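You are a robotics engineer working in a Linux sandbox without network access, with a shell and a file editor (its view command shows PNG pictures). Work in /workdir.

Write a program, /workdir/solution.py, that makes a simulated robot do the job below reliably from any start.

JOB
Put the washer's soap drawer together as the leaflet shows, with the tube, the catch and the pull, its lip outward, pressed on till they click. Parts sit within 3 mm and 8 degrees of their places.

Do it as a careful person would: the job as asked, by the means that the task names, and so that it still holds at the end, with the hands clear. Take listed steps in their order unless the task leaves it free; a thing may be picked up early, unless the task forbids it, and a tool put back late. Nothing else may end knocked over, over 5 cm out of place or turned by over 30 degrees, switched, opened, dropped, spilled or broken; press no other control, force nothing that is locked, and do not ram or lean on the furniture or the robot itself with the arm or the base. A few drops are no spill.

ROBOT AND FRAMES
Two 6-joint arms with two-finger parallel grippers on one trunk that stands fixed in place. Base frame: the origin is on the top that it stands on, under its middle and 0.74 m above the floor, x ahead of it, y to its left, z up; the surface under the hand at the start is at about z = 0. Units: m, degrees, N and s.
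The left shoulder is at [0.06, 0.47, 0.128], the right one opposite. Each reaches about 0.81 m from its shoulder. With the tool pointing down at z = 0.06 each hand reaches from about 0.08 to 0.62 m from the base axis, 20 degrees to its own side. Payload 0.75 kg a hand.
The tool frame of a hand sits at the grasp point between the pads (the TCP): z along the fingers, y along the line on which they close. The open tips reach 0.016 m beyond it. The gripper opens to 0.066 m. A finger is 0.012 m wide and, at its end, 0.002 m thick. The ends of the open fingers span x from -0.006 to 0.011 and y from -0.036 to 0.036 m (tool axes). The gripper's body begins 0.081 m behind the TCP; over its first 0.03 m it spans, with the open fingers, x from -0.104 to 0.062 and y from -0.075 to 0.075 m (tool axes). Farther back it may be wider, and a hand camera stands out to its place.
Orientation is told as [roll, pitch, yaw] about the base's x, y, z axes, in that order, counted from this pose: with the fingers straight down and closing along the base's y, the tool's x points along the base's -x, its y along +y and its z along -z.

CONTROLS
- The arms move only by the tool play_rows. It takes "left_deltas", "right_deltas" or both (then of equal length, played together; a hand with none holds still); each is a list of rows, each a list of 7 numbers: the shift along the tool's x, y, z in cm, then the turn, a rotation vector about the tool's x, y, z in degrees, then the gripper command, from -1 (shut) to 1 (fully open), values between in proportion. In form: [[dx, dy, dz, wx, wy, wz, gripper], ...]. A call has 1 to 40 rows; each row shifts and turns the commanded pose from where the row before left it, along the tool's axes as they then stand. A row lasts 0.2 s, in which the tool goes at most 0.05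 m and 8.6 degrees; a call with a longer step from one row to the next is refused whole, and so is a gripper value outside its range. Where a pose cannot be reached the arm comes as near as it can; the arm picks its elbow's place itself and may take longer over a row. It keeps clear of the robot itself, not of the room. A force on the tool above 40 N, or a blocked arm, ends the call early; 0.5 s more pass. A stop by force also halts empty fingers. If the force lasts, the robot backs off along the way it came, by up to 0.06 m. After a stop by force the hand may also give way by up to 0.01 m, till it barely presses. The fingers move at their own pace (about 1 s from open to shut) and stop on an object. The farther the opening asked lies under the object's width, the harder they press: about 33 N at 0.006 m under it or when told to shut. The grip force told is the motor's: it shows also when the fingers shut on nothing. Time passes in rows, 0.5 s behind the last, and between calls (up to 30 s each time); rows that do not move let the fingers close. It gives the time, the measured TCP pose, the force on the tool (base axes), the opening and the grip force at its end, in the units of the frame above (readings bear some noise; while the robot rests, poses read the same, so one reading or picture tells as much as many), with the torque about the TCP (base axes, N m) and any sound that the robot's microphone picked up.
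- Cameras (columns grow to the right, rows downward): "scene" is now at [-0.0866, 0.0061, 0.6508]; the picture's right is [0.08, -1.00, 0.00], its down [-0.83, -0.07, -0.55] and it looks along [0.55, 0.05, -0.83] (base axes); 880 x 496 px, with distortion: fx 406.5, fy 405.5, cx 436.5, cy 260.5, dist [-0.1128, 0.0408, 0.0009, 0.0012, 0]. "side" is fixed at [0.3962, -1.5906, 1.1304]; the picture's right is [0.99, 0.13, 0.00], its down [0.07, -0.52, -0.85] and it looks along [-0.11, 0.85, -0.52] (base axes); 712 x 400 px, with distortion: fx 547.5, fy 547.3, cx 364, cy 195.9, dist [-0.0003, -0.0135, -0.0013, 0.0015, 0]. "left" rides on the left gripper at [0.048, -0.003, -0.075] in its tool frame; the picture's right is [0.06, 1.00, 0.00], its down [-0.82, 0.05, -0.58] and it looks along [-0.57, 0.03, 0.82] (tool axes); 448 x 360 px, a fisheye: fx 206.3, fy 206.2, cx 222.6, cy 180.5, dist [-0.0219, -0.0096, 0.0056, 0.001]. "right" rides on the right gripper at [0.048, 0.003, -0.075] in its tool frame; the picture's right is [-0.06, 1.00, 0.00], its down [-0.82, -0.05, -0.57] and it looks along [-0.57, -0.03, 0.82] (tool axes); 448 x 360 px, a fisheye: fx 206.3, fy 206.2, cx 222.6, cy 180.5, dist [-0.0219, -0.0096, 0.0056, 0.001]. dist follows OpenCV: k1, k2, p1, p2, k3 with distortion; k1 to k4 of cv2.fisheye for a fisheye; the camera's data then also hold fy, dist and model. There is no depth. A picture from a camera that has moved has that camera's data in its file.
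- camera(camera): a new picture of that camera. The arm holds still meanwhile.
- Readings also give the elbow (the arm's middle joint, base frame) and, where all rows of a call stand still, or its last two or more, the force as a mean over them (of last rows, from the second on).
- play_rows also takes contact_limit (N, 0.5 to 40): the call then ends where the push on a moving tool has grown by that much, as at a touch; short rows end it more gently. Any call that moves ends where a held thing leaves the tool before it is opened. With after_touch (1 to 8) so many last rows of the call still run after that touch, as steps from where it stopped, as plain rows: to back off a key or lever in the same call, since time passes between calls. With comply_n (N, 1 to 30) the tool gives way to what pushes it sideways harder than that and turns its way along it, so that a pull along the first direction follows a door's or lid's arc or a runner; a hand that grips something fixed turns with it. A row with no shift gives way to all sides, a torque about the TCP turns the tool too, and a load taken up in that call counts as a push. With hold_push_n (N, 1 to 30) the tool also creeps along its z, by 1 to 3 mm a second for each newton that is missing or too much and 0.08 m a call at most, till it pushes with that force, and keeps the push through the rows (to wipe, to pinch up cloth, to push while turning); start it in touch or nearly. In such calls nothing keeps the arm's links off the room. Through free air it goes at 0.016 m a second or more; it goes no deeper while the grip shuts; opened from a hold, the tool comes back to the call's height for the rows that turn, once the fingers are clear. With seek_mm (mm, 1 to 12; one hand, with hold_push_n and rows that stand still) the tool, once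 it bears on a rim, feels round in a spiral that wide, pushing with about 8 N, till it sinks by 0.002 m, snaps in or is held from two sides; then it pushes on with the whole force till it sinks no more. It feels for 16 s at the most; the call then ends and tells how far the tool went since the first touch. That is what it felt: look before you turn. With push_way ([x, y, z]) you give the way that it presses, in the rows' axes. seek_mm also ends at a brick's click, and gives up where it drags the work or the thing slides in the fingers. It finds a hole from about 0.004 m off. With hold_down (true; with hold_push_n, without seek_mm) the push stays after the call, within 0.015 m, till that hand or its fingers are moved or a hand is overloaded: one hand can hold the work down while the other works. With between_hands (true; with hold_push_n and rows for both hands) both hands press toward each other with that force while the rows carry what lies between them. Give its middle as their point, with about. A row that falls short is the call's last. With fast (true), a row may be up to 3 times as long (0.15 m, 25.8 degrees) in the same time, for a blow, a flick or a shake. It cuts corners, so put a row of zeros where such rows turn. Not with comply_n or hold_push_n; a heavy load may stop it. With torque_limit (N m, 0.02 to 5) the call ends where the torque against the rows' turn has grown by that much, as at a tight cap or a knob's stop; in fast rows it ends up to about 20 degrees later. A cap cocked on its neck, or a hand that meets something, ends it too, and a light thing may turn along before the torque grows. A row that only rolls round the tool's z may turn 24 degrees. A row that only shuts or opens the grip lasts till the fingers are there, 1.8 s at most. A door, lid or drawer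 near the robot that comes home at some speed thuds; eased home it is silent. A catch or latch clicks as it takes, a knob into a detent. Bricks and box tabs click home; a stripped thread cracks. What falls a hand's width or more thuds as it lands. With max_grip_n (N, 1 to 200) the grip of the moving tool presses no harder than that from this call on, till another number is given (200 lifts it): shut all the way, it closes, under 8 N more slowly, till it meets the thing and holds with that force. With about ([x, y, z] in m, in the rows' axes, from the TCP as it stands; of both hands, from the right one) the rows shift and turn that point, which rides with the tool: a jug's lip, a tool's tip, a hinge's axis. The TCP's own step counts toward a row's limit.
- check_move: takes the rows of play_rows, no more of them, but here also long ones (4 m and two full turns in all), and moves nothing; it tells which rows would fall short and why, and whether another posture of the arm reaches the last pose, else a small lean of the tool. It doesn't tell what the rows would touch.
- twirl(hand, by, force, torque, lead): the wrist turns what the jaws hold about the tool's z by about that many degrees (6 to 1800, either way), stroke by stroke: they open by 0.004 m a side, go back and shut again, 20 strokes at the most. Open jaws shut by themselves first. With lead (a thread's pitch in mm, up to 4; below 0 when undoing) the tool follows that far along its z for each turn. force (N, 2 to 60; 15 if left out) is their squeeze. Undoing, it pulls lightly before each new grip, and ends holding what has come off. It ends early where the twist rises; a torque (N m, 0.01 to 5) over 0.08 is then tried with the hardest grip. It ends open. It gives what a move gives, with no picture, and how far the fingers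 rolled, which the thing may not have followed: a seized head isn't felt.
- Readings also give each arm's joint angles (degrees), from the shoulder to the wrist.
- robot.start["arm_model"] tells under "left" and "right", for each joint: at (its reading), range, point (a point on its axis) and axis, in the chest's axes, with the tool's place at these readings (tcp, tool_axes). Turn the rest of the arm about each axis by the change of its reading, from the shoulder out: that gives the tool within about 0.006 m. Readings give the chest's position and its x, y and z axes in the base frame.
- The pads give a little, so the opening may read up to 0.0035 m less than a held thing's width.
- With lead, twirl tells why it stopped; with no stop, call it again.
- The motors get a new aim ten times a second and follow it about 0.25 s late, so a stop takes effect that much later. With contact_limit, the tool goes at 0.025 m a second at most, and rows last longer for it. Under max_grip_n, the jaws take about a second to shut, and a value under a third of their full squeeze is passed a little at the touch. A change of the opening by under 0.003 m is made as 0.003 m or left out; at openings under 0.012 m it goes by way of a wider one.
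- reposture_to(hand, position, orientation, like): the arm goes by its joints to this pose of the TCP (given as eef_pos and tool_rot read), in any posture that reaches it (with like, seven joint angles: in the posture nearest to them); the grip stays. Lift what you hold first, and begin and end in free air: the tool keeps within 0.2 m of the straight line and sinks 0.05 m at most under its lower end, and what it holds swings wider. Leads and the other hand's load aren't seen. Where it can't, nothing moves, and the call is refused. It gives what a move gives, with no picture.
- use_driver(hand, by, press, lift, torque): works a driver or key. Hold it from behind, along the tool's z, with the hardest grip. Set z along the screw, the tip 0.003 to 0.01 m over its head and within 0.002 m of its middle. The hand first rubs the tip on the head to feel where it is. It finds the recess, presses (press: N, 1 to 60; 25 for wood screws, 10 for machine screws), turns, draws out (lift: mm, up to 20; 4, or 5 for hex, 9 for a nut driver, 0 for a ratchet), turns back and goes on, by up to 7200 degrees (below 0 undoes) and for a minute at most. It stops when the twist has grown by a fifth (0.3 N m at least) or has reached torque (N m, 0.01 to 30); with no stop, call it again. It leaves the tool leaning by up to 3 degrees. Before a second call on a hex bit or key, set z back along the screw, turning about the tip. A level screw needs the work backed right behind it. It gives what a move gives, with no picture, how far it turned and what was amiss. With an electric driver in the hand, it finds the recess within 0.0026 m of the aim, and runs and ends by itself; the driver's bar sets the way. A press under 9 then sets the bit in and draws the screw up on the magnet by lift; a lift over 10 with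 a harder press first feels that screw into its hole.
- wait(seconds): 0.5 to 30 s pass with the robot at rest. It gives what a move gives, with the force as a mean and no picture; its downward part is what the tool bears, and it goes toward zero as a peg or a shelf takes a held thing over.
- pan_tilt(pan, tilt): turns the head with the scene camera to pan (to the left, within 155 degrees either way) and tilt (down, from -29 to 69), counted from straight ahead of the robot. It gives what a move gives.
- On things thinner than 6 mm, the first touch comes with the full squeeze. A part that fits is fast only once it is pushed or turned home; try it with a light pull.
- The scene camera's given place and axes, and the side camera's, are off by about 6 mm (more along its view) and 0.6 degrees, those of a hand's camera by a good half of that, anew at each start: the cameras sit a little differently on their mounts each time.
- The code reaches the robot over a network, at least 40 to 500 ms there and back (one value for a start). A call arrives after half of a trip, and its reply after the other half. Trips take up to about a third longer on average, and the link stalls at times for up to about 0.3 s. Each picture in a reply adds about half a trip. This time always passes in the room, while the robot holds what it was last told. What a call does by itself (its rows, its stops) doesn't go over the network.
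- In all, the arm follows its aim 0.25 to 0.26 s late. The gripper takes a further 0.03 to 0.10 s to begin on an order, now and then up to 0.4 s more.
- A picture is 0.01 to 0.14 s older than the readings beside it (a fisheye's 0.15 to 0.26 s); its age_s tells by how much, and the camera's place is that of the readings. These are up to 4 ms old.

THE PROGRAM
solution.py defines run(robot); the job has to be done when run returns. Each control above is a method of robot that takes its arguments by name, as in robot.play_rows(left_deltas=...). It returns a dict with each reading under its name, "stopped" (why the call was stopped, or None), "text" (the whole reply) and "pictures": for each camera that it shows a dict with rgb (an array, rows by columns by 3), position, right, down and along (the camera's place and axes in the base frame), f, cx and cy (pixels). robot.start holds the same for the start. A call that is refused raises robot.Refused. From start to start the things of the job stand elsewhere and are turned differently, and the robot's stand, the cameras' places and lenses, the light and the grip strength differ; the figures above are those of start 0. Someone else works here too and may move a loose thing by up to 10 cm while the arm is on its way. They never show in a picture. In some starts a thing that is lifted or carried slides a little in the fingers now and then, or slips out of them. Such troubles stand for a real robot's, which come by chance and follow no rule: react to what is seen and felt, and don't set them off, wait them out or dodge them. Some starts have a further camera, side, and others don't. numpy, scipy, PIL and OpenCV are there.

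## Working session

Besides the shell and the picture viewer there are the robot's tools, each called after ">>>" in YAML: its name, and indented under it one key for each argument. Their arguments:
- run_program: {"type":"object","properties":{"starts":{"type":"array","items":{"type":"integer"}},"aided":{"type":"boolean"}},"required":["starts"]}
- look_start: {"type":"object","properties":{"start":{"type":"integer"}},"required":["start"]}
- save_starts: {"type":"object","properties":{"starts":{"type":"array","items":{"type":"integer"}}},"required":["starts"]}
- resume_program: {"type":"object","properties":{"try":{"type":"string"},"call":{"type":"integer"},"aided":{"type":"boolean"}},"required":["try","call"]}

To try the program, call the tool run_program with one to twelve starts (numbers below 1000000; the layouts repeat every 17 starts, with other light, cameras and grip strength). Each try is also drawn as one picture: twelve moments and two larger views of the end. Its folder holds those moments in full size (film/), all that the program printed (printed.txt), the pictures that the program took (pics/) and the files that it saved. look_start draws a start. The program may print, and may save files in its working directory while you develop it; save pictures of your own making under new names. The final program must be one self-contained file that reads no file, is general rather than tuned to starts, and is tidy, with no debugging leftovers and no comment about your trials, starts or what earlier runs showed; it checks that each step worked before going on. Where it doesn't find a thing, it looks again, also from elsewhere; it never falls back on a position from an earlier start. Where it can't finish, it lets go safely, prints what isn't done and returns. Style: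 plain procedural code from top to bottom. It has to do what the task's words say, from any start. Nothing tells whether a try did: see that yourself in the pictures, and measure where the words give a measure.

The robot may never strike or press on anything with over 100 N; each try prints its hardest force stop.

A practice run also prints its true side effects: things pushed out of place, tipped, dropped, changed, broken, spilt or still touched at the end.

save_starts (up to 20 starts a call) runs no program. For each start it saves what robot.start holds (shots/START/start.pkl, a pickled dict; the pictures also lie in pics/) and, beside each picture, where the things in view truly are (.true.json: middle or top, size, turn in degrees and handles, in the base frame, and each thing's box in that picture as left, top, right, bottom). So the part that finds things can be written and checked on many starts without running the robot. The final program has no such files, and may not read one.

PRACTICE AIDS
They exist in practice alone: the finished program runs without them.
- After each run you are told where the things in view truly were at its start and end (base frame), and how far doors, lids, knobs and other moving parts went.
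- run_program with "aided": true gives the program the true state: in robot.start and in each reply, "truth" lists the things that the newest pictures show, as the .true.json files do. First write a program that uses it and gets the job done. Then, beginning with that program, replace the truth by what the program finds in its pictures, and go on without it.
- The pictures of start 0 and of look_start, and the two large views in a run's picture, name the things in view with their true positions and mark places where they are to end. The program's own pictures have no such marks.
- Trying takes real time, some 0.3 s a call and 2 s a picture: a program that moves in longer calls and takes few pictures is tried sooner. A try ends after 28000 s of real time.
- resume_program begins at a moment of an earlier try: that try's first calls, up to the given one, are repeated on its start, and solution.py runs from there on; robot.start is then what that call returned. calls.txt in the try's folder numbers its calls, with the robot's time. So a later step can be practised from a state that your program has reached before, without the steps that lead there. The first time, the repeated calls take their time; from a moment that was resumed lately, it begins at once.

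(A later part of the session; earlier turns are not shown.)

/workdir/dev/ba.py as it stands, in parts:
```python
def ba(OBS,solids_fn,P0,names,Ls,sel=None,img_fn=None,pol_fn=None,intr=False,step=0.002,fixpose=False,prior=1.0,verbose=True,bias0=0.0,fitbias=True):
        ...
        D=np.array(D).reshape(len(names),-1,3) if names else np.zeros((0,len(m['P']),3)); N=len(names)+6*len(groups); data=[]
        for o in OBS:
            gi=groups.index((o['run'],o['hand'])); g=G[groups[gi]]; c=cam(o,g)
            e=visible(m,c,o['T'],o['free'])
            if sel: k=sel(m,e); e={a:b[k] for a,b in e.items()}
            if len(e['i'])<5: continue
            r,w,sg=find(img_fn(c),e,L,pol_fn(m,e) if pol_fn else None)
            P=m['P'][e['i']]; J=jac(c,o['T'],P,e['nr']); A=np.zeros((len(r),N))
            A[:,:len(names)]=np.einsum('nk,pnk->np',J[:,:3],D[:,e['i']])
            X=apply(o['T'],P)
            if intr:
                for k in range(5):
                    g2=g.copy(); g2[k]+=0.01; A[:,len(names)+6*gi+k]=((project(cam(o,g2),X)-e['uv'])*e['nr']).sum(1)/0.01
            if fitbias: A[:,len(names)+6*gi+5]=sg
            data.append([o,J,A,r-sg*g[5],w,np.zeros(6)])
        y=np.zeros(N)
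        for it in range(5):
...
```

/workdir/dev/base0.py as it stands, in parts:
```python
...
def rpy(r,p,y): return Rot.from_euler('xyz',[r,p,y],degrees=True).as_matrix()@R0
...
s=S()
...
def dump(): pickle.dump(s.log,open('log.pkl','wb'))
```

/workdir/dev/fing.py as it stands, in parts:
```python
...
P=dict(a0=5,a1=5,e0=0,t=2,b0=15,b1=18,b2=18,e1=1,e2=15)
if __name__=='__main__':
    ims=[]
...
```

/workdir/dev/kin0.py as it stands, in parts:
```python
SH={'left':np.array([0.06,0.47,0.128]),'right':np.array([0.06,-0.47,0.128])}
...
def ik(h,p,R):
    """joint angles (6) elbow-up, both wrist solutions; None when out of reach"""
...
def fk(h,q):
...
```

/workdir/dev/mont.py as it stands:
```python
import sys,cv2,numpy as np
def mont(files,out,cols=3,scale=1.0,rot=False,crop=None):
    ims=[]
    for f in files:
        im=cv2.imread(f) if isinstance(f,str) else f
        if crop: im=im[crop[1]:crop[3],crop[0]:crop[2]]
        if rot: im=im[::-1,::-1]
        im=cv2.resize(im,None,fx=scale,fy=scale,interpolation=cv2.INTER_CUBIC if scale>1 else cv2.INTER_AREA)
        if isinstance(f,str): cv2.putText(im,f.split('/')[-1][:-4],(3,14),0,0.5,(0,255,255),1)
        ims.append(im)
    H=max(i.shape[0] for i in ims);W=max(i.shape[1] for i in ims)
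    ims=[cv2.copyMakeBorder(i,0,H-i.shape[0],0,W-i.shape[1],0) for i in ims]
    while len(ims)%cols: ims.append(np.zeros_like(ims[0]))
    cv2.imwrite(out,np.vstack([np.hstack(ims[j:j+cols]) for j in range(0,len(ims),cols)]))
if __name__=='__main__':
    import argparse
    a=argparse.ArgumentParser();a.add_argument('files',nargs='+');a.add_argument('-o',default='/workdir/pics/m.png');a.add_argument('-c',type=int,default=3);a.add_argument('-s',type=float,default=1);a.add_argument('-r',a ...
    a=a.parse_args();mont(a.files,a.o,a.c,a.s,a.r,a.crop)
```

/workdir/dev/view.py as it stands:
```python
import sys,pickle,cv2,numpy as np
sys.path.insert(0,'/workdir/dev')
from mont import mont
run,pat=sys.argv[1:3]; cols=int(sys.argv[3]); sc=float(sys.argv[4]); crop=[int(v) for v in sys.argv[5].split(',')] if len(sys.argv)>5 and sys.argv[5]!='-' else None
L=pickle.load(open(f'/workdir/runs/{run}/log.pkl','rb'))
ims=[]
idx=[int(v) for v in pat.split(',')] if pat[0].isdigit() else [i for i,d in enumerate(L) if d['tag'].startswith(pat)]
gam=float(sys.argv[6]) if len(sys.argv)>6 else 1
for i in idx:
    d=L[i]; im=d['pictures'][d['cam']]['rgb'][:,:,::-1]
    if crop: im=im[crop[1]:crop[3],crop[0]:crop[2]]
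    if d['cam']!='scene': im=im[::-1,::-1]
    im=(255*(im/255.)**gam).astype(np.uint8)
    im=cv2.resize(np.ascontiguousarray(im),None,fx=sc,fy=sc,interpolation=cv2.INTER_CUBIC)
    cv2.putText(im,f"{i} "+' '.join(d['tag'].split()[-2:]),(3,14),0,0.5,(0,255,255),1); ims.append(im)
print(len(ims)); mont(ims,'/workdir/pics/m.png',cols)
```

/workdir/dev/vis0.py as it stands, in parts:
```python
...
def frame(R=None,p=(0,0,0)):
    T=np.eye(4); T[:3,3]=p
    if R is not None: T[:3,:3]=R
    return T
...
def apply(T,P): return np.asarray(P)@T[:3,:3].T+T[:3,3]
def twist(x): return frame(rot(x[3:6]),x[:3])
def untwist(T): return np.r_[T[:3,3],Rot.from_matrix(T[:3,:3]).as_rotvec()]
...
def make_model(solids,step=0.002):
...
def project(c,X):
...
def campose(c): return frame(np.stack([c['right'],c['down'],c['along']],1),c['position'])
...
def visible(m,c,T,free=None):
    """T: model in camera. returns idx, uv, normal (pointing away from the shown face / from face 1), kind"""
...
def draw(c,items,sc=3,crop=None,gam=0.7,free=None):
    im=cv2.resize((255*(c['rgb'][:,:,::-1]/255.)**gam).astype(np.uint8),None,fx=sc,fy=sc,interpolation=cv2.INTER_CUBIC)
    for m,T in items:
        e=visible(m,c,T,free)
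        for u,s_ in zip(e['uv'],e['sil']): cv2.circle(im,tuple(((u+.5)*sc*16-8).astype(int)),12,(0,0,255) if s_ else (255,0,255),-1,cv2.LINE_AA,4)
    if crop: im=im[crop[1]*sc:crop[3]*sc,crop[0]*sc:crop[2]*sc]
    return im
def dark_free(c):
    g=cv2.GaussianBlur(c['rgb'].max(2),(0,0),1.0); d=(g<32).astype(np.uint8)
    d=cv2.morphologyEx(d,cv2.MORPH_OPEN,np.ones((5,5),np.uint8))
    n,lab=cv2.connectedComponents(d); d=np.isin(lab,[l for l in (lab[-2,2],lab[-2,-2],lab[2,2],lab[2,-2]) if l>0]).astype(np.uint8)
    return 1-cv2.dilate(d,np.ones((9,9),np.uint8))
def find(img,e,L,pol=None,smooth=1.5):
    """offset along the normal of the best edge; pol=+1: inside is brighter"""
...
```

View /workdir/pics/m.png

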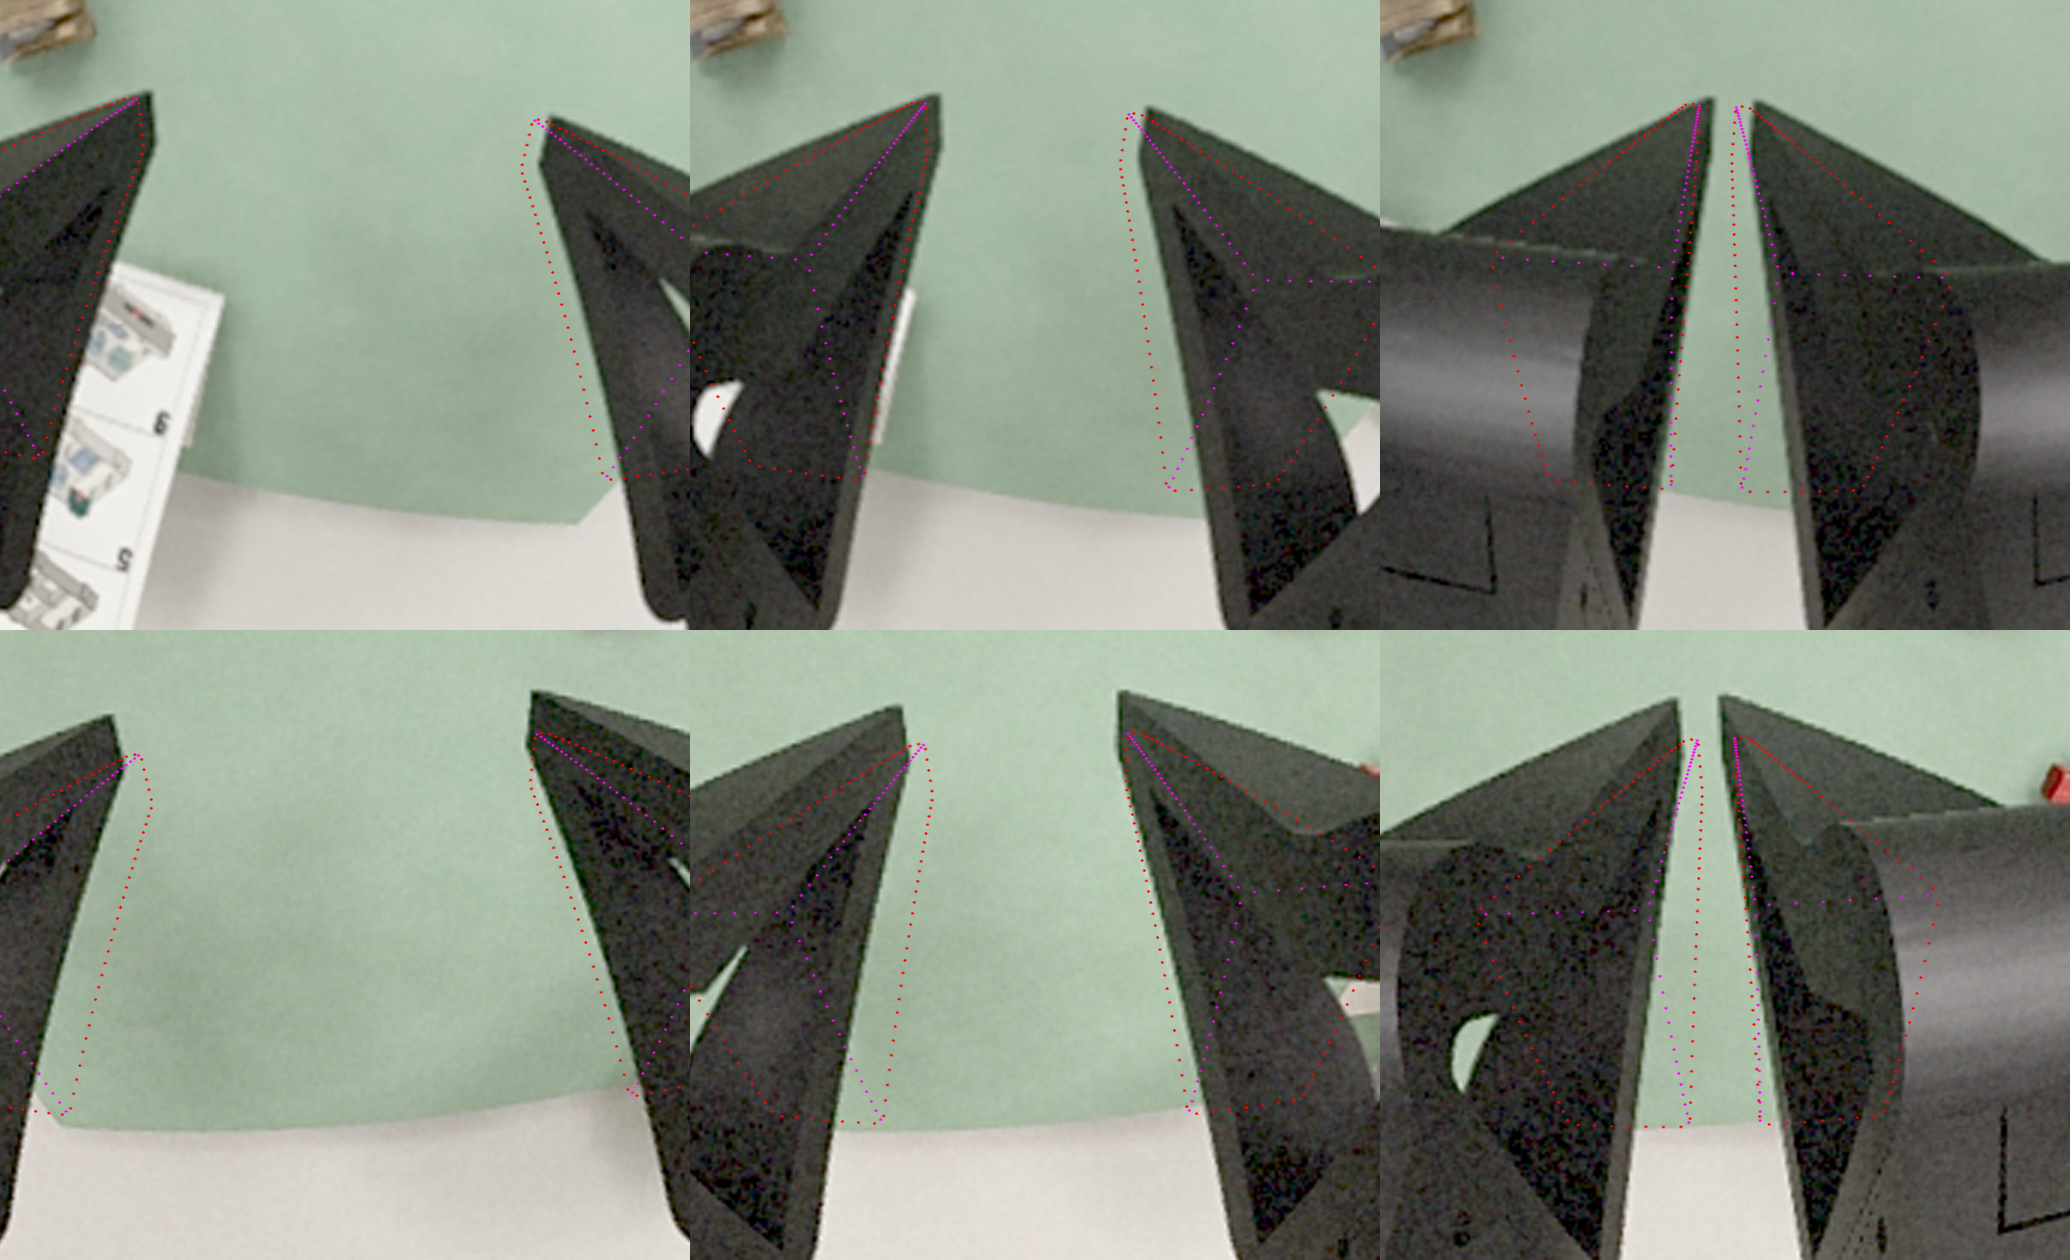

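```bash
cd /workdir; cat > dev/fing2.py <<'E'
exec(open('/workdir/dev/fing.py').read().split("if __name__")[0])
V=[v for v in V if v['w']>10]
def pts(p,w):
    out=[]
    for s_ in (-1,1):
        A,B,C,D,E=[np.array([x,s_*(w/2+y),z])/1000 for x,y,z in [(-p['b0'],p['e1'],-40),(-p['a0'],p['e0'],16),(p['a1'],p['e0'],16),(p['a1'],p['e0']+p['t'],16),(p['b2'],p['e2'],-40)]]
        ins=np.array([0,s_*(w/2+3),0])/1000
        for a,b,ts in ((B,A,np.linspace(0.04,1,40)),(B,C,np.linspace(0.15,0.85,8)),(D,E,np.linspace(0.04,0.6,25))):
            for t in ts: out.append([*(a+t*(b-a)),*((b-a)/np.linalg.norm(b-a)),*ins])
    return np.array(out)
P=dict(a0=5,a1=5,e0=0,t=1.5,b0=15,b2=18,e1=2,e2=22)
names=['a0','e0','t','b0','b2','e1','e2']
groups=sorted({v['g'] for v in V}); X={g:np.zeros(6) for g in groups}
for v in V: v['img']=cv2.GaussianBlur(np.minimum(v['c']['rgb'].astype(np.float32).max(2),110),(0,0),0.6)
def cam(v,x): return inv(frame(rot(x[3:])@v['N'][:3,:3],v['N'][:3,3]+x[:3]))
def prj(v,p,x):
    p={**p,'a1':p['a0']}; A=pts(p,v['w']); return project(v['c'],apply(cam(v,x),A[:,:3])),A
sig=np.array([.004]*3+[.006]*3)
for L in (20,14,10,6,4,3,2,2,2):
    N=len(names)+6*len(groups); D=[]
    for v in V:
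        x=X[v['g']]; uv,A=prj(v,P,x); T=cam(v,x)
        tg=project(v['c'],apply(T,A[:,:3]+1e-4*A[:,3:6]))-uv; nr=np.stack([-tg[:,1],tg[:,0]],1); nr/=np.linalg.norm(nr,axis=1)[:,None]
        nr*=np.sign(((project(v['c'],apply(T,A[:,6:]))-uv)*nr).sum(1))[:,None]
        r,w,sg=find(v['img'],dict(uv=uv,nr=nr),L,pol=np.ones(len(uv)))
        J=np.zeros((len(uv),N)); gi=len(names)+6*groups.index(v['g'])
        for k,n in enumerate(names): J[:,k]=((prj(v,{**P,n:P[n]+0.01},x)[0]-uv)*nr).sum(1)*100
        for k in range(6): J[:,gi+k]=((prj(v,P,x+1e-5*np.eye(6)[k])[0]-uv)*nr).sum(1)*1e5
        D.append((J,r,np.minimum(w/25,1)**2,sg))
    J,r,w,sg=[np.concatenate(a) for a in zip(*D)]; y=np.zeros(N)
    pr=np.r_[np.zeros(len(names))+1e-3,np.tile(1/sig**2,len(groups))]; x0=np.r_[np.zeros(len(names)),np.concatenate([X[g] for g in groups])]
    for it in range(6):
        ww=w/(1+((r-J@y)/max(L/4,0.4))**2)*0.5
        y=np.linalg.solve((J.T*ww)@J+np.diag(pr),(J.T*ww)@r-pr*x0)
    for k,n in enumerate(names): P[n]+=y[k]
    for k,g in enumerate(groups): X[g]+=y[len(names)+6*k:][:6]
    print(L,{k:round(v,2) for k,v in P.items()},np.median(np.abs(r-J@y)[w>.5]),np.mean(sg))
A=np.array([X[g] for g in groups])*np.array([1000]*3+[57.3]*3)
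for h in SH: B=A[[g[1]==h for g in groups]]; print(h,B.mean(0),B.std(0))
for g,a in zip(groups,A): print(g,a, np.round([np.median(np.abs(d[1])) for v,d in zip(V,D) if v['g']==g],2))
pickle.dump((P,X,V),open('dev/fing.pkl','wb'))
E
python dev/fing2.py
```

```text
left [  47.827   -2.827  -74.779 -489.713 -461.673 1458.918] [0.67  0.771 0.491 1.039 0.762 0.857]
right [  47.882    2.864  -73.963 -468.777 -498.041 1573.72 ] [0.242 0.291 0.197 1.067 0.702 0.856]
20 {'a0': np.float64(5.06), 'a1': 5, 'e0': np.float64(0.4), 't': np.float64(2.22), 'b0': np.float64(23.27), 'b2': np.float64(16.66), 'e1': np.float64(5.13), 'e2': np.float64(25.88)} 0.23397669087413986 1.0
14 {'a0': np.float64(4.88), 'a1': 5, 'e0': np.float64(0.17), 't': np.float64(1.55), 'b0': np.float64(24.4), 'b2': np.float64(16.38), 'e1': np.float64(5.54), 'e2': np.float64(25.73)} 0.18443309318622636 1.0
10 {'a0': np.float64(4.86), 'a1': 5, 'e0': np.float64(0.16), 't': np.float64(1.63), 'b0': np.float64(24.38), 'b2': np.float64(16.42), 'e1': np.float64(5.54), 'e2': np.float64(25.67)} 0.17604997737574835 1.0
6 {'a0': np.float64(4.85), 'a1': 5, 'e0': np.float64(0.16), 't': np.float64(1.65), 'b0': np.float64(24.37), 'b2': np.float64(16.41), 'e1': np.float64(5.54), 'e2': np.float64(25.7)} 0.17440196758506943 0.99981487
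4 {'a0': np.float64(4.85), 'a1': 5, 'e0': np.float64(0.17), 't': np.float64(1.69), 'b0': np.float64(24.34), 'b2': np.float64(16.42), 'e1': np.float64(5.53), 'e2': np.float64(25.7)} 0.17167402921731384 0.9996298
3 {'a0': np.float64(4.85), 'a1': 5, 'e0': np.float64(0.17), 't': np.float64(1.72), 'b0': np.float64(24.31), 'b2': np.float64(16.43), 'e1': np.float64(5.53), 'e2': np.float64(25.69)} 0.17118067922751634 0.9996298
2 {'a0': np.float64(4.83), 'a1': 5, 'e0': np.float64(0.18), 't': np.float64(1.84), 'b0': np.float64(24.26), 'b2': np.float64(16.47), 'e1': np.float64(5.52), 'e2': np.float64(25.63)} 0.16660996507923054 0.9990744
2 {'a0': np.float64(4.83), 'a1': 5, 'e0': np.float64(0.18), 't': np.float64(1.84), 'b0': np.float64(24.26), 'b2': np.float64(16.47), 'e1': np.float64(5.52), 'e2': np.float64(25.64)} 0.16590758931053418 0.9990744
2 {'a0': np.float64(4.83), 'a1': 5, 'e0': np.float64(0.18), 't': np.float64(1.84), 'b0': np.float64(24.26), 'b2': np.float64(16.47), 'e1': np.float64(5.52), 'e2': np.float64(25.63)} 0.1655340441925078 0.9990744
left [-3.017  0.402  0.09  -0.139 -0.029 -0.022] [2.624 2.433 4.872 0.159 0.088 0.156]
right [-3.157  0.613 -0.565 -0.049 -0.043  0.118] [3.224 2.244 2.771 0.145 0.128 0.182]
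(0, 'left') [-2.934  3.315  0.37  -0.047 -0.058  0.076] [0.09]
(0, 'right') [-5.193  2.989 -0.063 -0.141 -0.061 -0.084] [0.11]
(1, 'left') [-3.098 -0.519 -0.288 -0.168 -0.05  -0.119] [0.13 0.16 0.3  0.13]
(1, 'right') [-3.8    0.338  3.197 -0.13  -0.015  0.158] [0.14 0.27 0.2  0.15]
(2, 'left') [-2.014 -2.772 -5.656 -0.004  0.016  0.139] [0.13]
(2, 'right') [-5.534  2.411 -0.648 -0.156  0.004  0.012] [0.13]
(3, 'left') [-0.526  2.173 -1.28  -0.355 -0.032 -0.356] [0.17 0.13 0.18 0.21]
(3, 'right') [-7.947  3.228  4.996 -0.13  -0.169  0.492] [0.13 0.11 0.16 0.43]
(4, 'left') [-4.102  3.728  6.566 -0.118 -0.097  0.066] [0.12]
(4, 'right') [-0.891 -0.511 -1.958 -0.021  0.072  0.015] [0.18]
(5, 'left') [ 0.906 -0.009 -7.456 -0.304 -0.142 -0.015] [0.14]
(5, 'right') [-6.899  0.372  1.02  -0.076  0.106  0.198] [0.11]
(6, 'left') [-6.825 -2.581  1.18   0.043  0.173 -0.115] [0.14 0.11 0.1  0.15 0.24]
(6, 'right') [-6.067  0.687 -1.741  0.118 -0.272  0.208] [0.22 0.13 0.16 0.2  0.87]
(7, 'left') [-4.403 -0.52   3.936 -0.167 -0.09   0.049] [0.11]
(7, 'right') [-2.886  1.584 -1.839 -0.167  0.025  0.311] [0.18]
(8, 'left') [-1.199 -3.027 -0.217 -0.085  0.013 -0.183] [0.2  0.29 0.26 0.16 0.27]
(8, 'right') [-7.485  1.654  2.089 -0.217 -0.335 -0.178] [0.46 0.09 0.12 0.25 0.23]
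(9, 'left') [-8.044  0.006  3.056  0.072 -0.099 -0.152] [0.12]
(9, 'right') [-3.384  0.152 -0.079  0.036 -0.033 -0.038] [0.11]
(10, 'left') [ 1.089 -2.196 -1.531 -0.391  0.087 -0.201] [0.18 0.15 0.18 0.2 ]
(10, 'right') [-4.679 -1.603  0.726 -0.151 -0.084 -0.088] [0.11 0.18 0.34 0.11]
(11, 'left') [-4.681 -0.115 -0.378  0.023  0.03  -0.027] [0.11]
(11, 'right') [ 1.756 -5.122 -3.013  0.146  0.201  0.233] [0.19]
(12, 'left') [-2.852  2.079  3.65   0.078 -0.049  0.208] [0.1  0.13 0.23 0.48]
(12, 'right') [ 1.18   2.383 -5.059 -0.238  0.031  0.066] [0.24 0.25 0.36 0.27]
(13, 'left') [-6.739  5.115  5.49  -0.253  0.042 -0.144] [0.11]
(13, 'right') [ 3.611  1.531 -6.106 -0.125 -0.054  0.308] [0.14]
(14, 'left') [-1.603  3.526 -0.088 -0.258  0.025  0.136] [0.14]
(14, 'right') [-2.107  0.145  0.532 -0.033 -0.009  0.229] [0.22]
(15, 'left') [  0.226   0.027 -12.453  -0.026  -0.214   0.041] [0.07]
(15, 'right') [-1.15   3.531  1.465  0.255  0.007 -0.124] [0.11]
(16, 'left') [-4.498 -1.399  6.621 -0.401 -0.056  0.226] [0.21]
(16, 'right') [-2.191 -3.352 -3.125  0.198 -0.145  0.294] [0.14]
```

```bash
cd /workdir; cat > dev/cal.py <<'E'
for f in ('base0','kin0','vis0','body0','ba'): exec(open(f'/workdir/dev/{f}.py').read())
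from scipy.optimize import least_squares
OBS,BP=pickle.load(open('dev/obs3.pkl','rb')); print({k:round(float(v),2) for k,v in BP.items()}); print(OBS[0].keys(),len(OBS))
PF,XF,VF=pickle.load(open('dev/fing.pkl','rb'))
OUT={}
for run in ('004_start8','004_start10'):
    L=pickle.load(open(f'runs/{run}/log.pkl','rb')); k=int(run.split('start')[1])
    tr={t['name']:t for d in L[::-1] for t in d['last'].get('truth',[])}
    b=tr['soap drawer body']; B0=frame(rz(b['yaw']),[*b['centre'][:2],0])@frame(p=[0,-0.005,0])
    for h in SH:
        O=[o for o in OBS if str(o['run']).endswith(str(k)) and o['hand']==h and o['q']>0.4]
        def rd(d):
            l=d['last']; p,R=np.array(l[h+'_eef_pos']),rpy(*l[h+'_tool_rot']); return ik(h,p,R),inv(frame(R,p))@campose(d['pictures'][h])
        D=[rd(d) if d['cam']==h else None for d in L]
        idx=[[i for i,d in enumerate(L) if d['cam']==h and d['pictures'][h]['rgb'].shape==o['c']['rgb'].shape and (d['pictures'][h]['rgb']==o['c']['rgb']).all()][0] for o in O]
        def camw(i,x):
            q,N=D[i]; p,R=fk(h,q+x[:6]); return frame(R,p)@frame(rot(np.radians(x[9:12]))@N[:3,:3],N[:3,3]+x[6:9]/1000)
        xf=XF[(k,h)]*np.array([1000]*3+[57.3]*3)+[3,0,0,0,0,0]
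        def res(x):
            B=B0@frame(rz(x[14]),[x[12]/1000,x[13]/1000,0])
            return np.r_[np.concatenate([untwist(inv(B)@camw(i,x)@o['T'])*np.array([1000/0.4]*3+[57.3/0.15]*3) for i,o in zip(idx,O)]),x[:6]/2,(x[6:9]-xf[:3])/3,x[9:12]/0.4,x[12:14]/0.4,x[14]/0.3]
        r=least_squares(res,np.zeros(15),loss='soft_l1'); e=r.fun[:-15].reshape(-1,6)*np.array([.4]*3+[.15]*3)
        print(run,h,len(O),r.x,'finger',xf,'mad',np.median(np.abs(e),0))
        for i,d in enumerate(L):
            if d['cam']==h: OUT[(k,i)]=dict(run=k,hand=h,i=i,tag=d['tag'],c=d['pictures'][h],W=camw(i,r.x),truth=tr)
pickle.dump(OUT,open('dev/survey.pkl','wb'))
print({(k[0],o['tag'].rsplit(' ',0)[0][:14]) for k,o in OUT.items()})
E
python dev/cal.py
```

```text
{'W': 78.1, 'Y': 80.0, 'w': 3.0, 'fl': 3.0, 'lx': 22.7, 'lw': 3.0, 'cy0': -13.46, 'cy1': -11.63, 'cz': 42.01, 'gx': 18.9, 'gz': 34.54, 'gz0': 30.0, 'ry0': 26.14, 'ry1': 27.44, 'rz': 26.23, 'rib': 4.48, 'ribz': 40.47, 's1': -20.15, 's2': 35.14, 'sg': 2.16, 'rw': 3.18, 'py': 38.17, 'pr': 2.6, 'pz': 16.16, 'bx': 12.81, 'by': 96.32, 'bz': 33.74, 'kx': 4.36, 'k0': 85.62, 'k1': 91.48, 'kz': 44.13, 'tx': 50.26, 'ts': 1.92, 'th': 8.08, 't0': 85.81, 't1': 86.85, 'tz': 39.89, 'ts_z': 40.4}
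dict_keys(['run', 'i', 'c', 'T', 'q', 'n', 'B', 'hand', 'last', 'c0', 'free', 'bias']) 117
004_start8 left 25 [-1.023  0.147 -0.465  4.345 -2.468  3.821  1.902 -1.361 -0.002 -0.219 -0.038 -0.087 -0.479 -9.62  -0.777] finger [ 1.801 -3.027 -0.217 -0.085  0.013 -0.183] mad [0.115 0.23  0.161 0.156 0.078 0.066]
004_start8 right 35 [-0.354 -0.003  0.277  1.987 -1.294 -0.852 -4.591  2.453  2.208 -0.362 -0.227 -0.043  3.529  0.005 -0.044] finger [-4.485  1.654  2.089 -0.217 -0.335 -0.178] mad [0.272 0.221 0.301 0.125 0.096 0.049]
004_start10 left 20 [ 1.396  0.908 -0.469 -5.     0.899  0.829  5.102 -3.151 -3.757 -0.34   0.041 -0.023 -0.536  1.122  0.043] finger [ 4.089 -2.196 -1.531 -0.391  0.087 -0.201] mad [0.215 0.335 0.315 0.071 0.084 0.066]
004_start10 right 36 [ 0.037  0.292 -0.331 -1.054  1.439  2.06  -1.127 -1.426  0.703 -0.18   0.029  0.065 -0.122 -2.108 -0.208] finger [-1.679 -1.603  0.726 -0.151 -0.084 -0.088] mad [0.146 0.132 0.193 0.052 0.072 0.032]
{(10, 'bleach cup til'), (10, 'siphon cap til'), (10, 'softener cover'), (8, 'drawer pull ti'), (8, 'release catch '), (10, 'drawer pull ti'), (10, 'release catch '), (8, 'soap drawer bo'), (8, 'divider holder'), (8, 'drawer front t'), (10, 'soap drawer bo'), (10, 'divider holder'), (8, 'softener cover'), (10, 'drawer front t'), (8, 'bleach cup til'), (8, 'siphon cap til'), (8, 'siphon tube ti')}
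```

```bash
cd /workdir; python - <<'E'
import pickle
for run in ('004_start8','004_start10'):
    L=pickle.load(open(f'runs/{run}/log.pkl','rb')); seen={}
    for i,d in enumerate(L):
        for t in d['last'].get('truth',[]):
            k=(tuple(t['centre']),t['yaw'])
            if seen.get(t['name'])!=k: print(run,i,t['name'],k); seen[t['name']]=k
E
python dev/view.py 004_start10 114,115,116,117,118,119,120,121,122,123,124,125 4 1.1 - 0.8
```

```text
004_start8 0 soap drawer body ((0.259, -0.006, 0.022), 67.0)
004_start8 0 siphon cap ((0.139, -0.176, 0.022), 83.0)
004_start8 0 softener cover ((0.176, -0.283, 0.012), -160.0)
004_start8 0 liquid gate ((0.25, 0.177, 0.033), -70.0)
004_start8 0 soak divider ((0.3, 0.196, 0.033), -70.0)
004_start8 0 bleach cup ((0.074, -0.143, 0.027), -37.0)
004_start8 0 drawer front ((0.175, 0.257, 0.032), -100.0)
004_start8 0 siphon tube ((0.255, -0.222, 0.008), 140.0)
004_start8 0 release catch ((0.374, -0.168, 0.008), 72.0)
004_start8 0 drawer pull ((0.033, 0.128, 0.007), 41.0)
004_start8 0 divider holder ((0.275, 0.186, 0.011), -70.0)
004_start8 1 soap drawer leaflet ((0.531, 0.088, 0.133), -98.0)
004_start10 0 soap drawer body ((0.287, -0.032, 0.022), -16.0)
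004_start10 0 siphon cap ((0.36, -0.191, 0.022), -42.0)
004_start10 0 softener cover ((0.23, -0.31, 0.012), -69.0)
004_start10 0 liquid gate ((0.3, 0.234, 0.033), -103.0)
004_start10 0 soak divider ((0.352, 0.221, 0.033), -103.0)
004_start10 0 bleach cup ((0.12, -0.104, 0.027), 1.0)
004_start10 0 drawer front ((0.093, 0.222, 0.032), -78.0)
004_start10 0 siphon tube ((0.114, 0.004, 0.008), -137.0)
004_start10 0 release catch ((0.122, -0.206, 0.008), -20.0)
004_start10 0 drawer pull ((0.244, 0.395, 0.007), 172.0)
004_start10 0 divider holder ((0.326, 0.227, 0.011), -103.0)
004_start10 1 soap drawer leaflet ((0.552, -0.026, 0.133), -78.0)
12
```

View /workdir/pics/m.png

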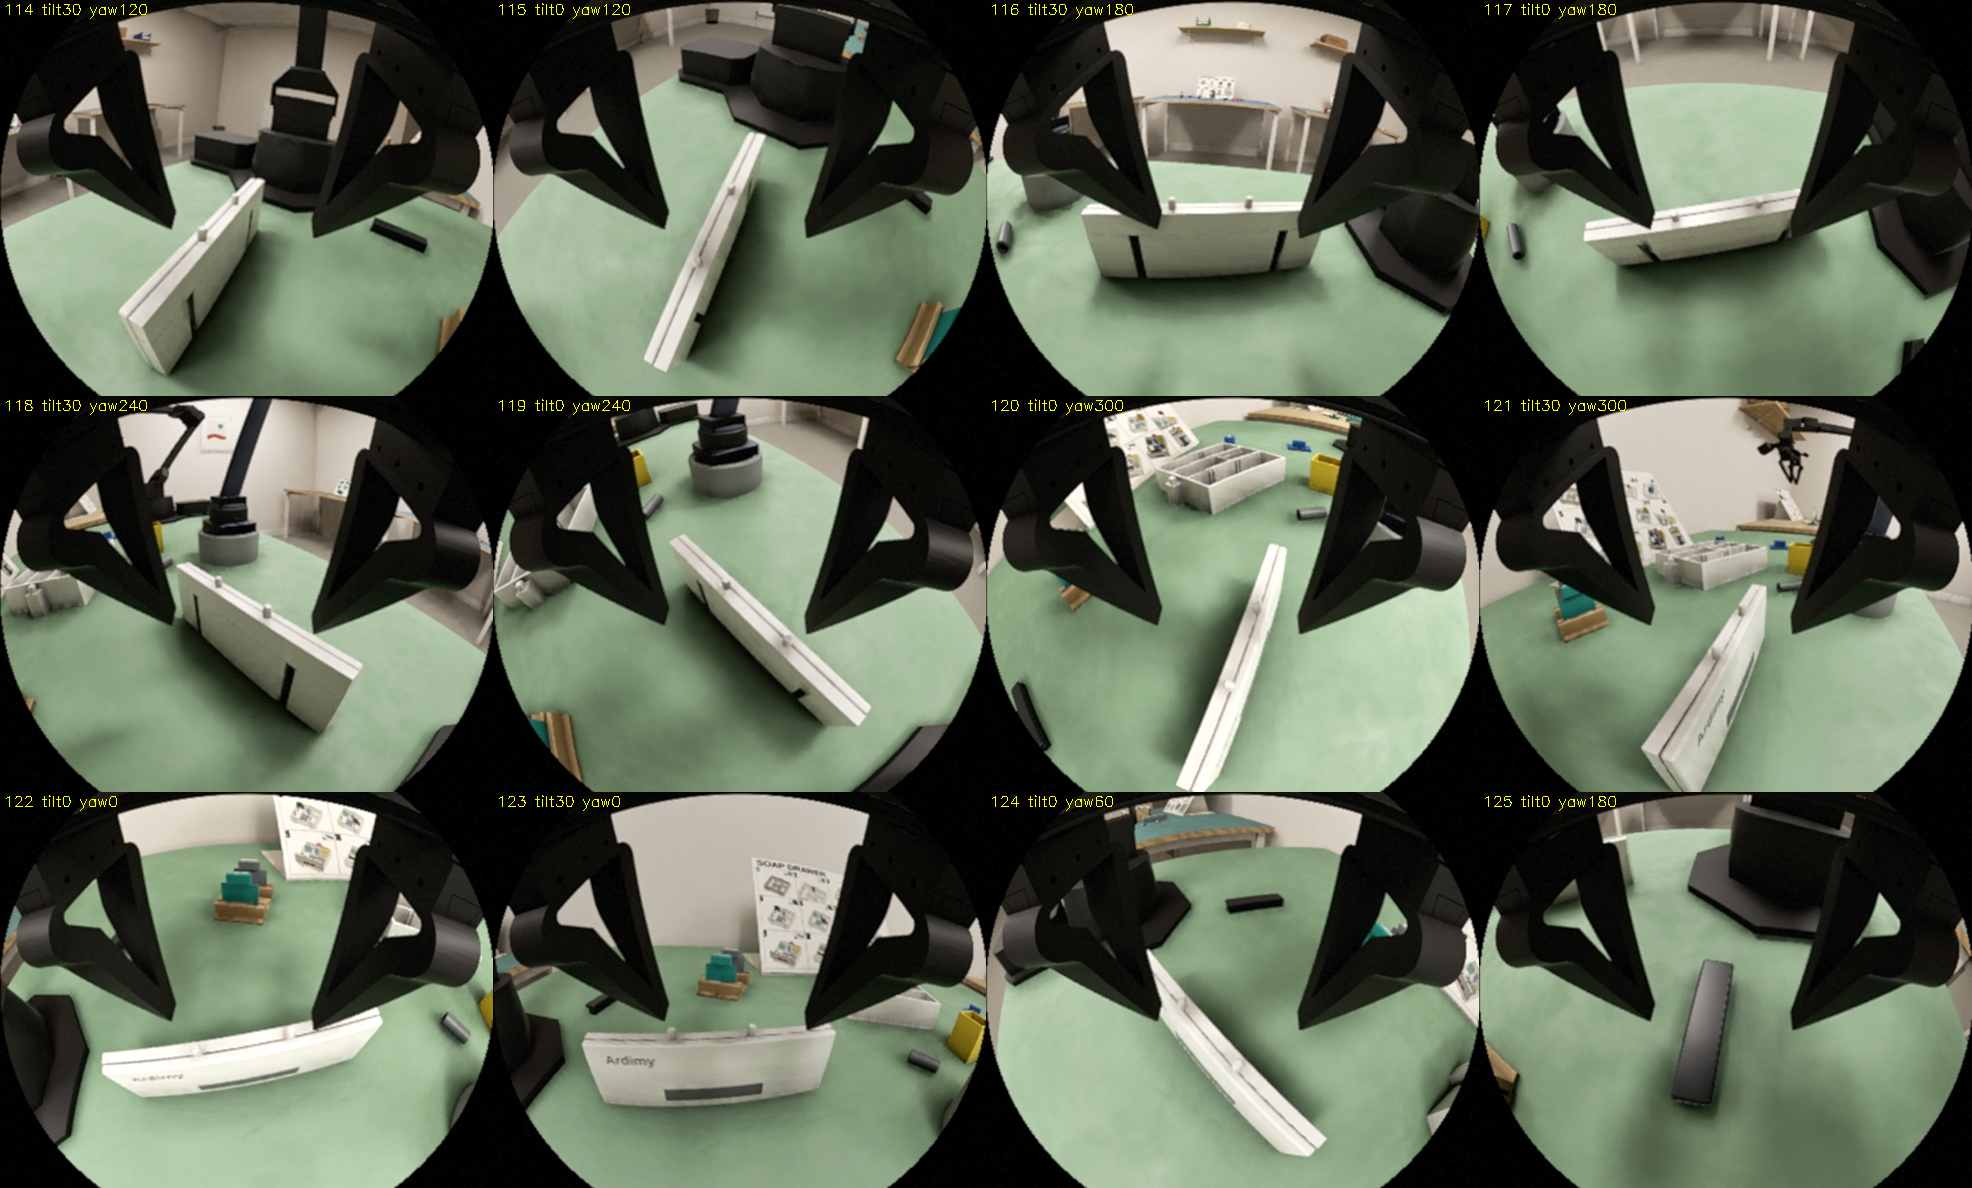

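```bash
cd /workdir; cat > dev/parts.py <<'E'
for f in ('base0','kin0','vis0','body0','ba'): exec(open(f'/workdir/dev/{f}.py').read())
import sys; sys.path.insert(0,'dev'); from mont import mont
SV=pickle.load(open('dev/survey.pkl','rb'))
class O_:
    def __init__(s,p): s.__dict__.update(p)
def front(p):
    g=O_(p); return [box(-g.X,g.X,-g.Y,g.Y,0,g.H)]+[cyl(s_*g.px,g.py,g.pr,g.H,g.pz,16) for s_ in (-1,1)]
def pull(p):
    g=O_(p); return [box(-g.X,g.X,-g.Y,g.Y,g.h,g.H),box(-g.bx,g.bx,g.y0,g.y1,0,g.h)]
def cover(p):
    g=O_(p); return [box(-g.X,g.X,-g.Y,g.Y,0,g.t),box(-g.hx,g.hx,-g.hy,g.hy,g.t,g.H)]
def divid(p):
    g=O_(p); return [box(-g.X,g.X,-g.t,g.t,0,g.h),box(-g.hx,g.hx,-g.hy,g.hy,g.h,g.H)]
def cup(p):
    g=O_(p); X=g.X; w=g.w; return [box(-X,-X+w,-X,X,0,g.H),box(X-w,X,-X,X,0,g.H),box(-X+w,X-w,-X,-X+w,0,g.H),box(-X+w,X-w,X-w,X,0,g.H),box(-X+w,X-w,-X+w,X-w,0,3)]
def cap(p): return [cyl(0,0,p['r'],0,p['H'],32)]
def tube(p): return [cyl(0,0,p['r'],-p['H']/2,p['H']/2,32)]
def catch(p):
    g=O_(p); return [box(-g.X,g.X,-g.Y,g.Y,-g.H/2,g.H/2)]
def holder(p):
    g=O_(p); return [box(-g.X,g.X,-g.Y,g.Y,0,g.t)]+[box(-g.X,g.X,c+s_*g.a,c+s_*g.b,g.t,g.H) for c in (-27,27) for s_ in (-1,1)]
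PARTS={'front':('drawer front','drawer front',front,dict(X=84,Y=7,H=56,px=28,py=0,pr=2.5,pz=63)),
 'pull':('drawer pull','drawer pull',pull,dict(X=42,Y=10,H=14,h=10,bx=42,y0=-4,y1=10)),
 'cover':('softener cover','softener cover',cover,dict(X=21.5,Y=30.5,t=4,hx=6,hy=18,H=24)),
 'gate':('liquid gate','divider holder',divid,dict(X=23.5,t=1.5,h=42,hx=15,hy=6,H=56)),
 'soak':('soak divider','divider holder',divid,dict(X=23.5,t=1.5,h=42,hx=15,hy=6,H=56)),
 'holder':('divider holder','divider holder',holder,dict(X=32,Y=45,t=5,a=2.5,b=8,H=22)),
 'cup':('bleach cup','bleach cup',cup,dict(X=23.5,w=3,H=54)),
 'cap':('siphon cap','siphon cap',cap,dict(r=12.5,H=44)),
 'tube':('siphon tube','siphon tube',tube,dict(r=7.5,H=40)),
 'catch':('release catch','release catch',catch,dict(X=13,Y=7.5,H=20))}
def fitpart(name,names=None,Ls=(12,12,8,8,5,5,3,3,2,2),show=True,sc=3,half=60,gam=0.7,pick=None,cols=5,P0=None):
    tn,tag,fn,P=PARTS[name]; P=dict(P0 or P); names=list(P) if names is None else names
    V=[dict(o) for o in SV.values() if o['tag'].startswith(tag)]; runs=sorted({o['run'] for o in V}); W={}
    for o in V:
        t=o['truth'][tn]; lying=t['tilt']>45
        W[o['run']]=frame(rz(t['yaw'])@(rot([np.pi/2,0,0]) if lying else np.eye(3)),[*t['centre'][:2],0.0075 if lying else 0.005 if fn is divid else 0])
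        o['free']=dark_free(o['c']) if name!='pull' else None; o['img']=cv2.GaussianBlur(o['c']['rgb'].astype(np.float32),(0,0),0.6); o['x']=np.zeros(6)
    bias=0
    for L in Ls:
        m=make_model(fn(P),0.001); V0=np.vstack(m['solids']); D=[]
        for n in names:
            dV=(np.vstack(fn({**P,n:P[n]+0.01}))-V0)/0.01; D.append(dV[m['ia']]*(1-m['t'][:,None])+dV[m['ib']]*m['t'][:,None])
        D=np.array(D).reshape(len(names),len(m['P']),3); n0=len(names)+1; n1=n0+6*len(runs); N=n1+3*len(V); R=[]
        for k,o in enumerate(V):
            o['T']=inv(frame(p=o['x'][:3])@o['W'])@W[o['run']]; e=visible(m,o['c'],o['T'],o['free'])
            if len(e['i'])<5: continue
            r,w,sg=find(o['img'],e,L); J=jac(o['c'],o['T'],m['P'][e['i']],e['nr']); A=np.zeros((len(r),N))
            A[:,:len(names)]=np.einsum('nk,pnk->np',J[:,:3],D[:,e['i']])*(L<6); A[:,len(names)]=sg*(L<4)
            A[:,n0+6*runs.index(o['run']):][:,:6]=J; A[:,n1+3*k:][:,:3]=-J[:,:3]@W[o['run']][:3,:3].T
            R.append((A,r-bias*sg,np.minimum(w/15,1)*np.where(e['sil'],1,0.5)))
        A,r,w=[np.concatenate(a) for a in zip(*R)]; y=np.zeros(N)
        pr=np.r_[np.ones(len(names))*0.3,100,np.tile([1e3]*3+[3e4,3e4,10] if name not in('tube','catch','gate','soak') else [1e3]*3+[300]*3,len(runs)),np.ones(3*len(V))/0.0005**2*5]
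        x0=np.r_[np.zeros(n1),np.concatenate([o['x'][:3] for o in V])]
        for it in range(6):
            ww=w/(1+((r-A@y)/max(L/4,0.4))**2); H=(A.T*ww)@A+np.diag(pr); y=np.linalg.solve(H,(A.T*ww)@r-pr*x0)
        for k,n in enumerate(names): P[n]+=y[k]
        bias+=y[len(names)]
        for k,q in enumerate(runs): W[q]=W[q]@twist(y[n0+6*k:][:6])
        for k,o in enumerate(V): o['x'][:3]+=y[n1+3*k:][:3]
    print(name,' '.join(f'{n}={P[n]:.2f}' for n in P),'bias',round(bias,2),'res',np.median(np.abs(r-A@y)[w>.4]).round(2),'view shift rms',np.std([o['x'][:3] for o in V],0)*1000)
    for q in runs: print('  ',q,W[q][:3,3]*1000,np.array([o for o in V if o['run']==q][0]['truth'][tn]['centre'])*1000,W[q][2,:3])
    if show:
        ims=[]
        for o in (V if pick is None else [V[i] for i in pick]):
            u=project(o['c'],apply(o['T'],V0.mean(0))).astype(int); u=np.clip(u,half,[448-half,360-half])
            ims.append(draw(o['c'],[(m,o['T'])],sc=sc,crop=(u[0]-half,u[1]-half,u[0]+half,u[1]+half),gam=gam,free=o['free'])[::-1,::-1])
        mont(ims,'pics/m.png',cols)
    return V,P,m
if __name__=='__main__':
    for n in sys.argv[1:]: fitpart(n)
E
python dev/parts.py front cup cap tube catch gate soak pull cover
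```

```text
front X=84.44 Y=6.10 H=56.69 px=27.14 py=0.16 pr=1.54 pz=63.20 bias 0.69 res 0.33 view shift rms [0.977 0.395 0.529]
   8 [185.149 255.111   3.677] [175. 257.  32.] [-0.002  0.127  0.992]
   10 [ 91.86  220.316   0.364] [ 93. 222.  32.] [ 0.005 -0.002  1.   ]
cup X=23.41 w=2.71 H=52.61 bias 0.12 res 0.15 view shift rms [0.495 0.621 0.275]
   8 [  75.551 -140.046    1.893] [  74. -143.   27.] [-0.005 -0.     1.   ]
   10 [ 118.586 -105.236    1.385] [ 120. -104.   27.] [0.002 0.001 1.   ]
cap r=12.25 H=42.77 bias -0.42 res 0.38 view shift rms [0.247 0.264 0.077]
   8 [ 141.915 -173.454    0.256] [ 139. -176.   22.] [-0.001 -0.011  1.   ]
   10 [ 358.031 -194.052   -0.653] [ 360. -191.   22.] [0.013 0.008 1.   ]
tube r=7.61 H=39.54 bias -0.11 res 0.64 view shift rms [0.039 0.035 0.038]
   8 [ 253.74  -227.624    7.201] [ 255. -222.    8.] [-0.01   0.951 -0.309]
catch X=12.86 Y=7.20 H=19.43 bias -0.12 res 0.34 view shift rms [0.445 0.47  0.161]
   8 [ 375.103 -164.301    6.156] [ 374. -168.    8.] [0.001 1.    0.016]
   10 [ 119.655 -207.308    7.382] [ 122. -206.    8.] [-0.005  1.    -0.017]
gate X=23.70 t=1.43 h=37.51 hx=14.88 hy=5.57 H=50.81 bias -0.04 res 0.56 view shift rms [0.409 0.421 0.22 ]
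   8 [259.295 175.863   9.003] [250. 177.  33.] [-0.074  0.12   0.99 ]
   10 [298.419 235.878   8.305] [300. 234.  33.] [-0.007 -0.04   0.999]
soak X=24.30 t=0.05 h=45.92 hx=15.15 hy=4.19 H=57.95 bias -0.14 res 0.66 view shift rms [0.37  0.291 0.165]
   8 [301.966 194.098   4.227] [300. 196.  33.] [-0.067  0.017  0.998]
   10 [352.888 223.567   0.374] [352. 221.  33.] [-0.02   0.015  1.   ]
pull X=42.27 Y=9.30 H=12.25 h=12.46 bx=42.29 y0=-3.08 y1=9.27 bias -0.9 res 0.22 view shift rms [0.375 0.4   0.199]
   8 [ 41.518 122.822  -0.269] [ 33. 128.   7.] [-0.004 -0.048  0.999]
   10 [242.718 397.759  -1.306] [244. 395.   7.] [ 0.008 -0.034  0.999]
cover X=21.44 Y=30.50 t=4.48 hx=5.64 hy=16.57 H=22.36 bias -0.19 res 0.22 view shift rms [0.541 0.764 0.163]
   8 [ 178.141 -280.096   -0.072] [ 176. -283.   12.] [-0.003  0.001  1.   ]
   10 [ 226.956 -312.01     0.351] [ 230. -310.   12.] [ 0.002 -0.     1.   ]
```

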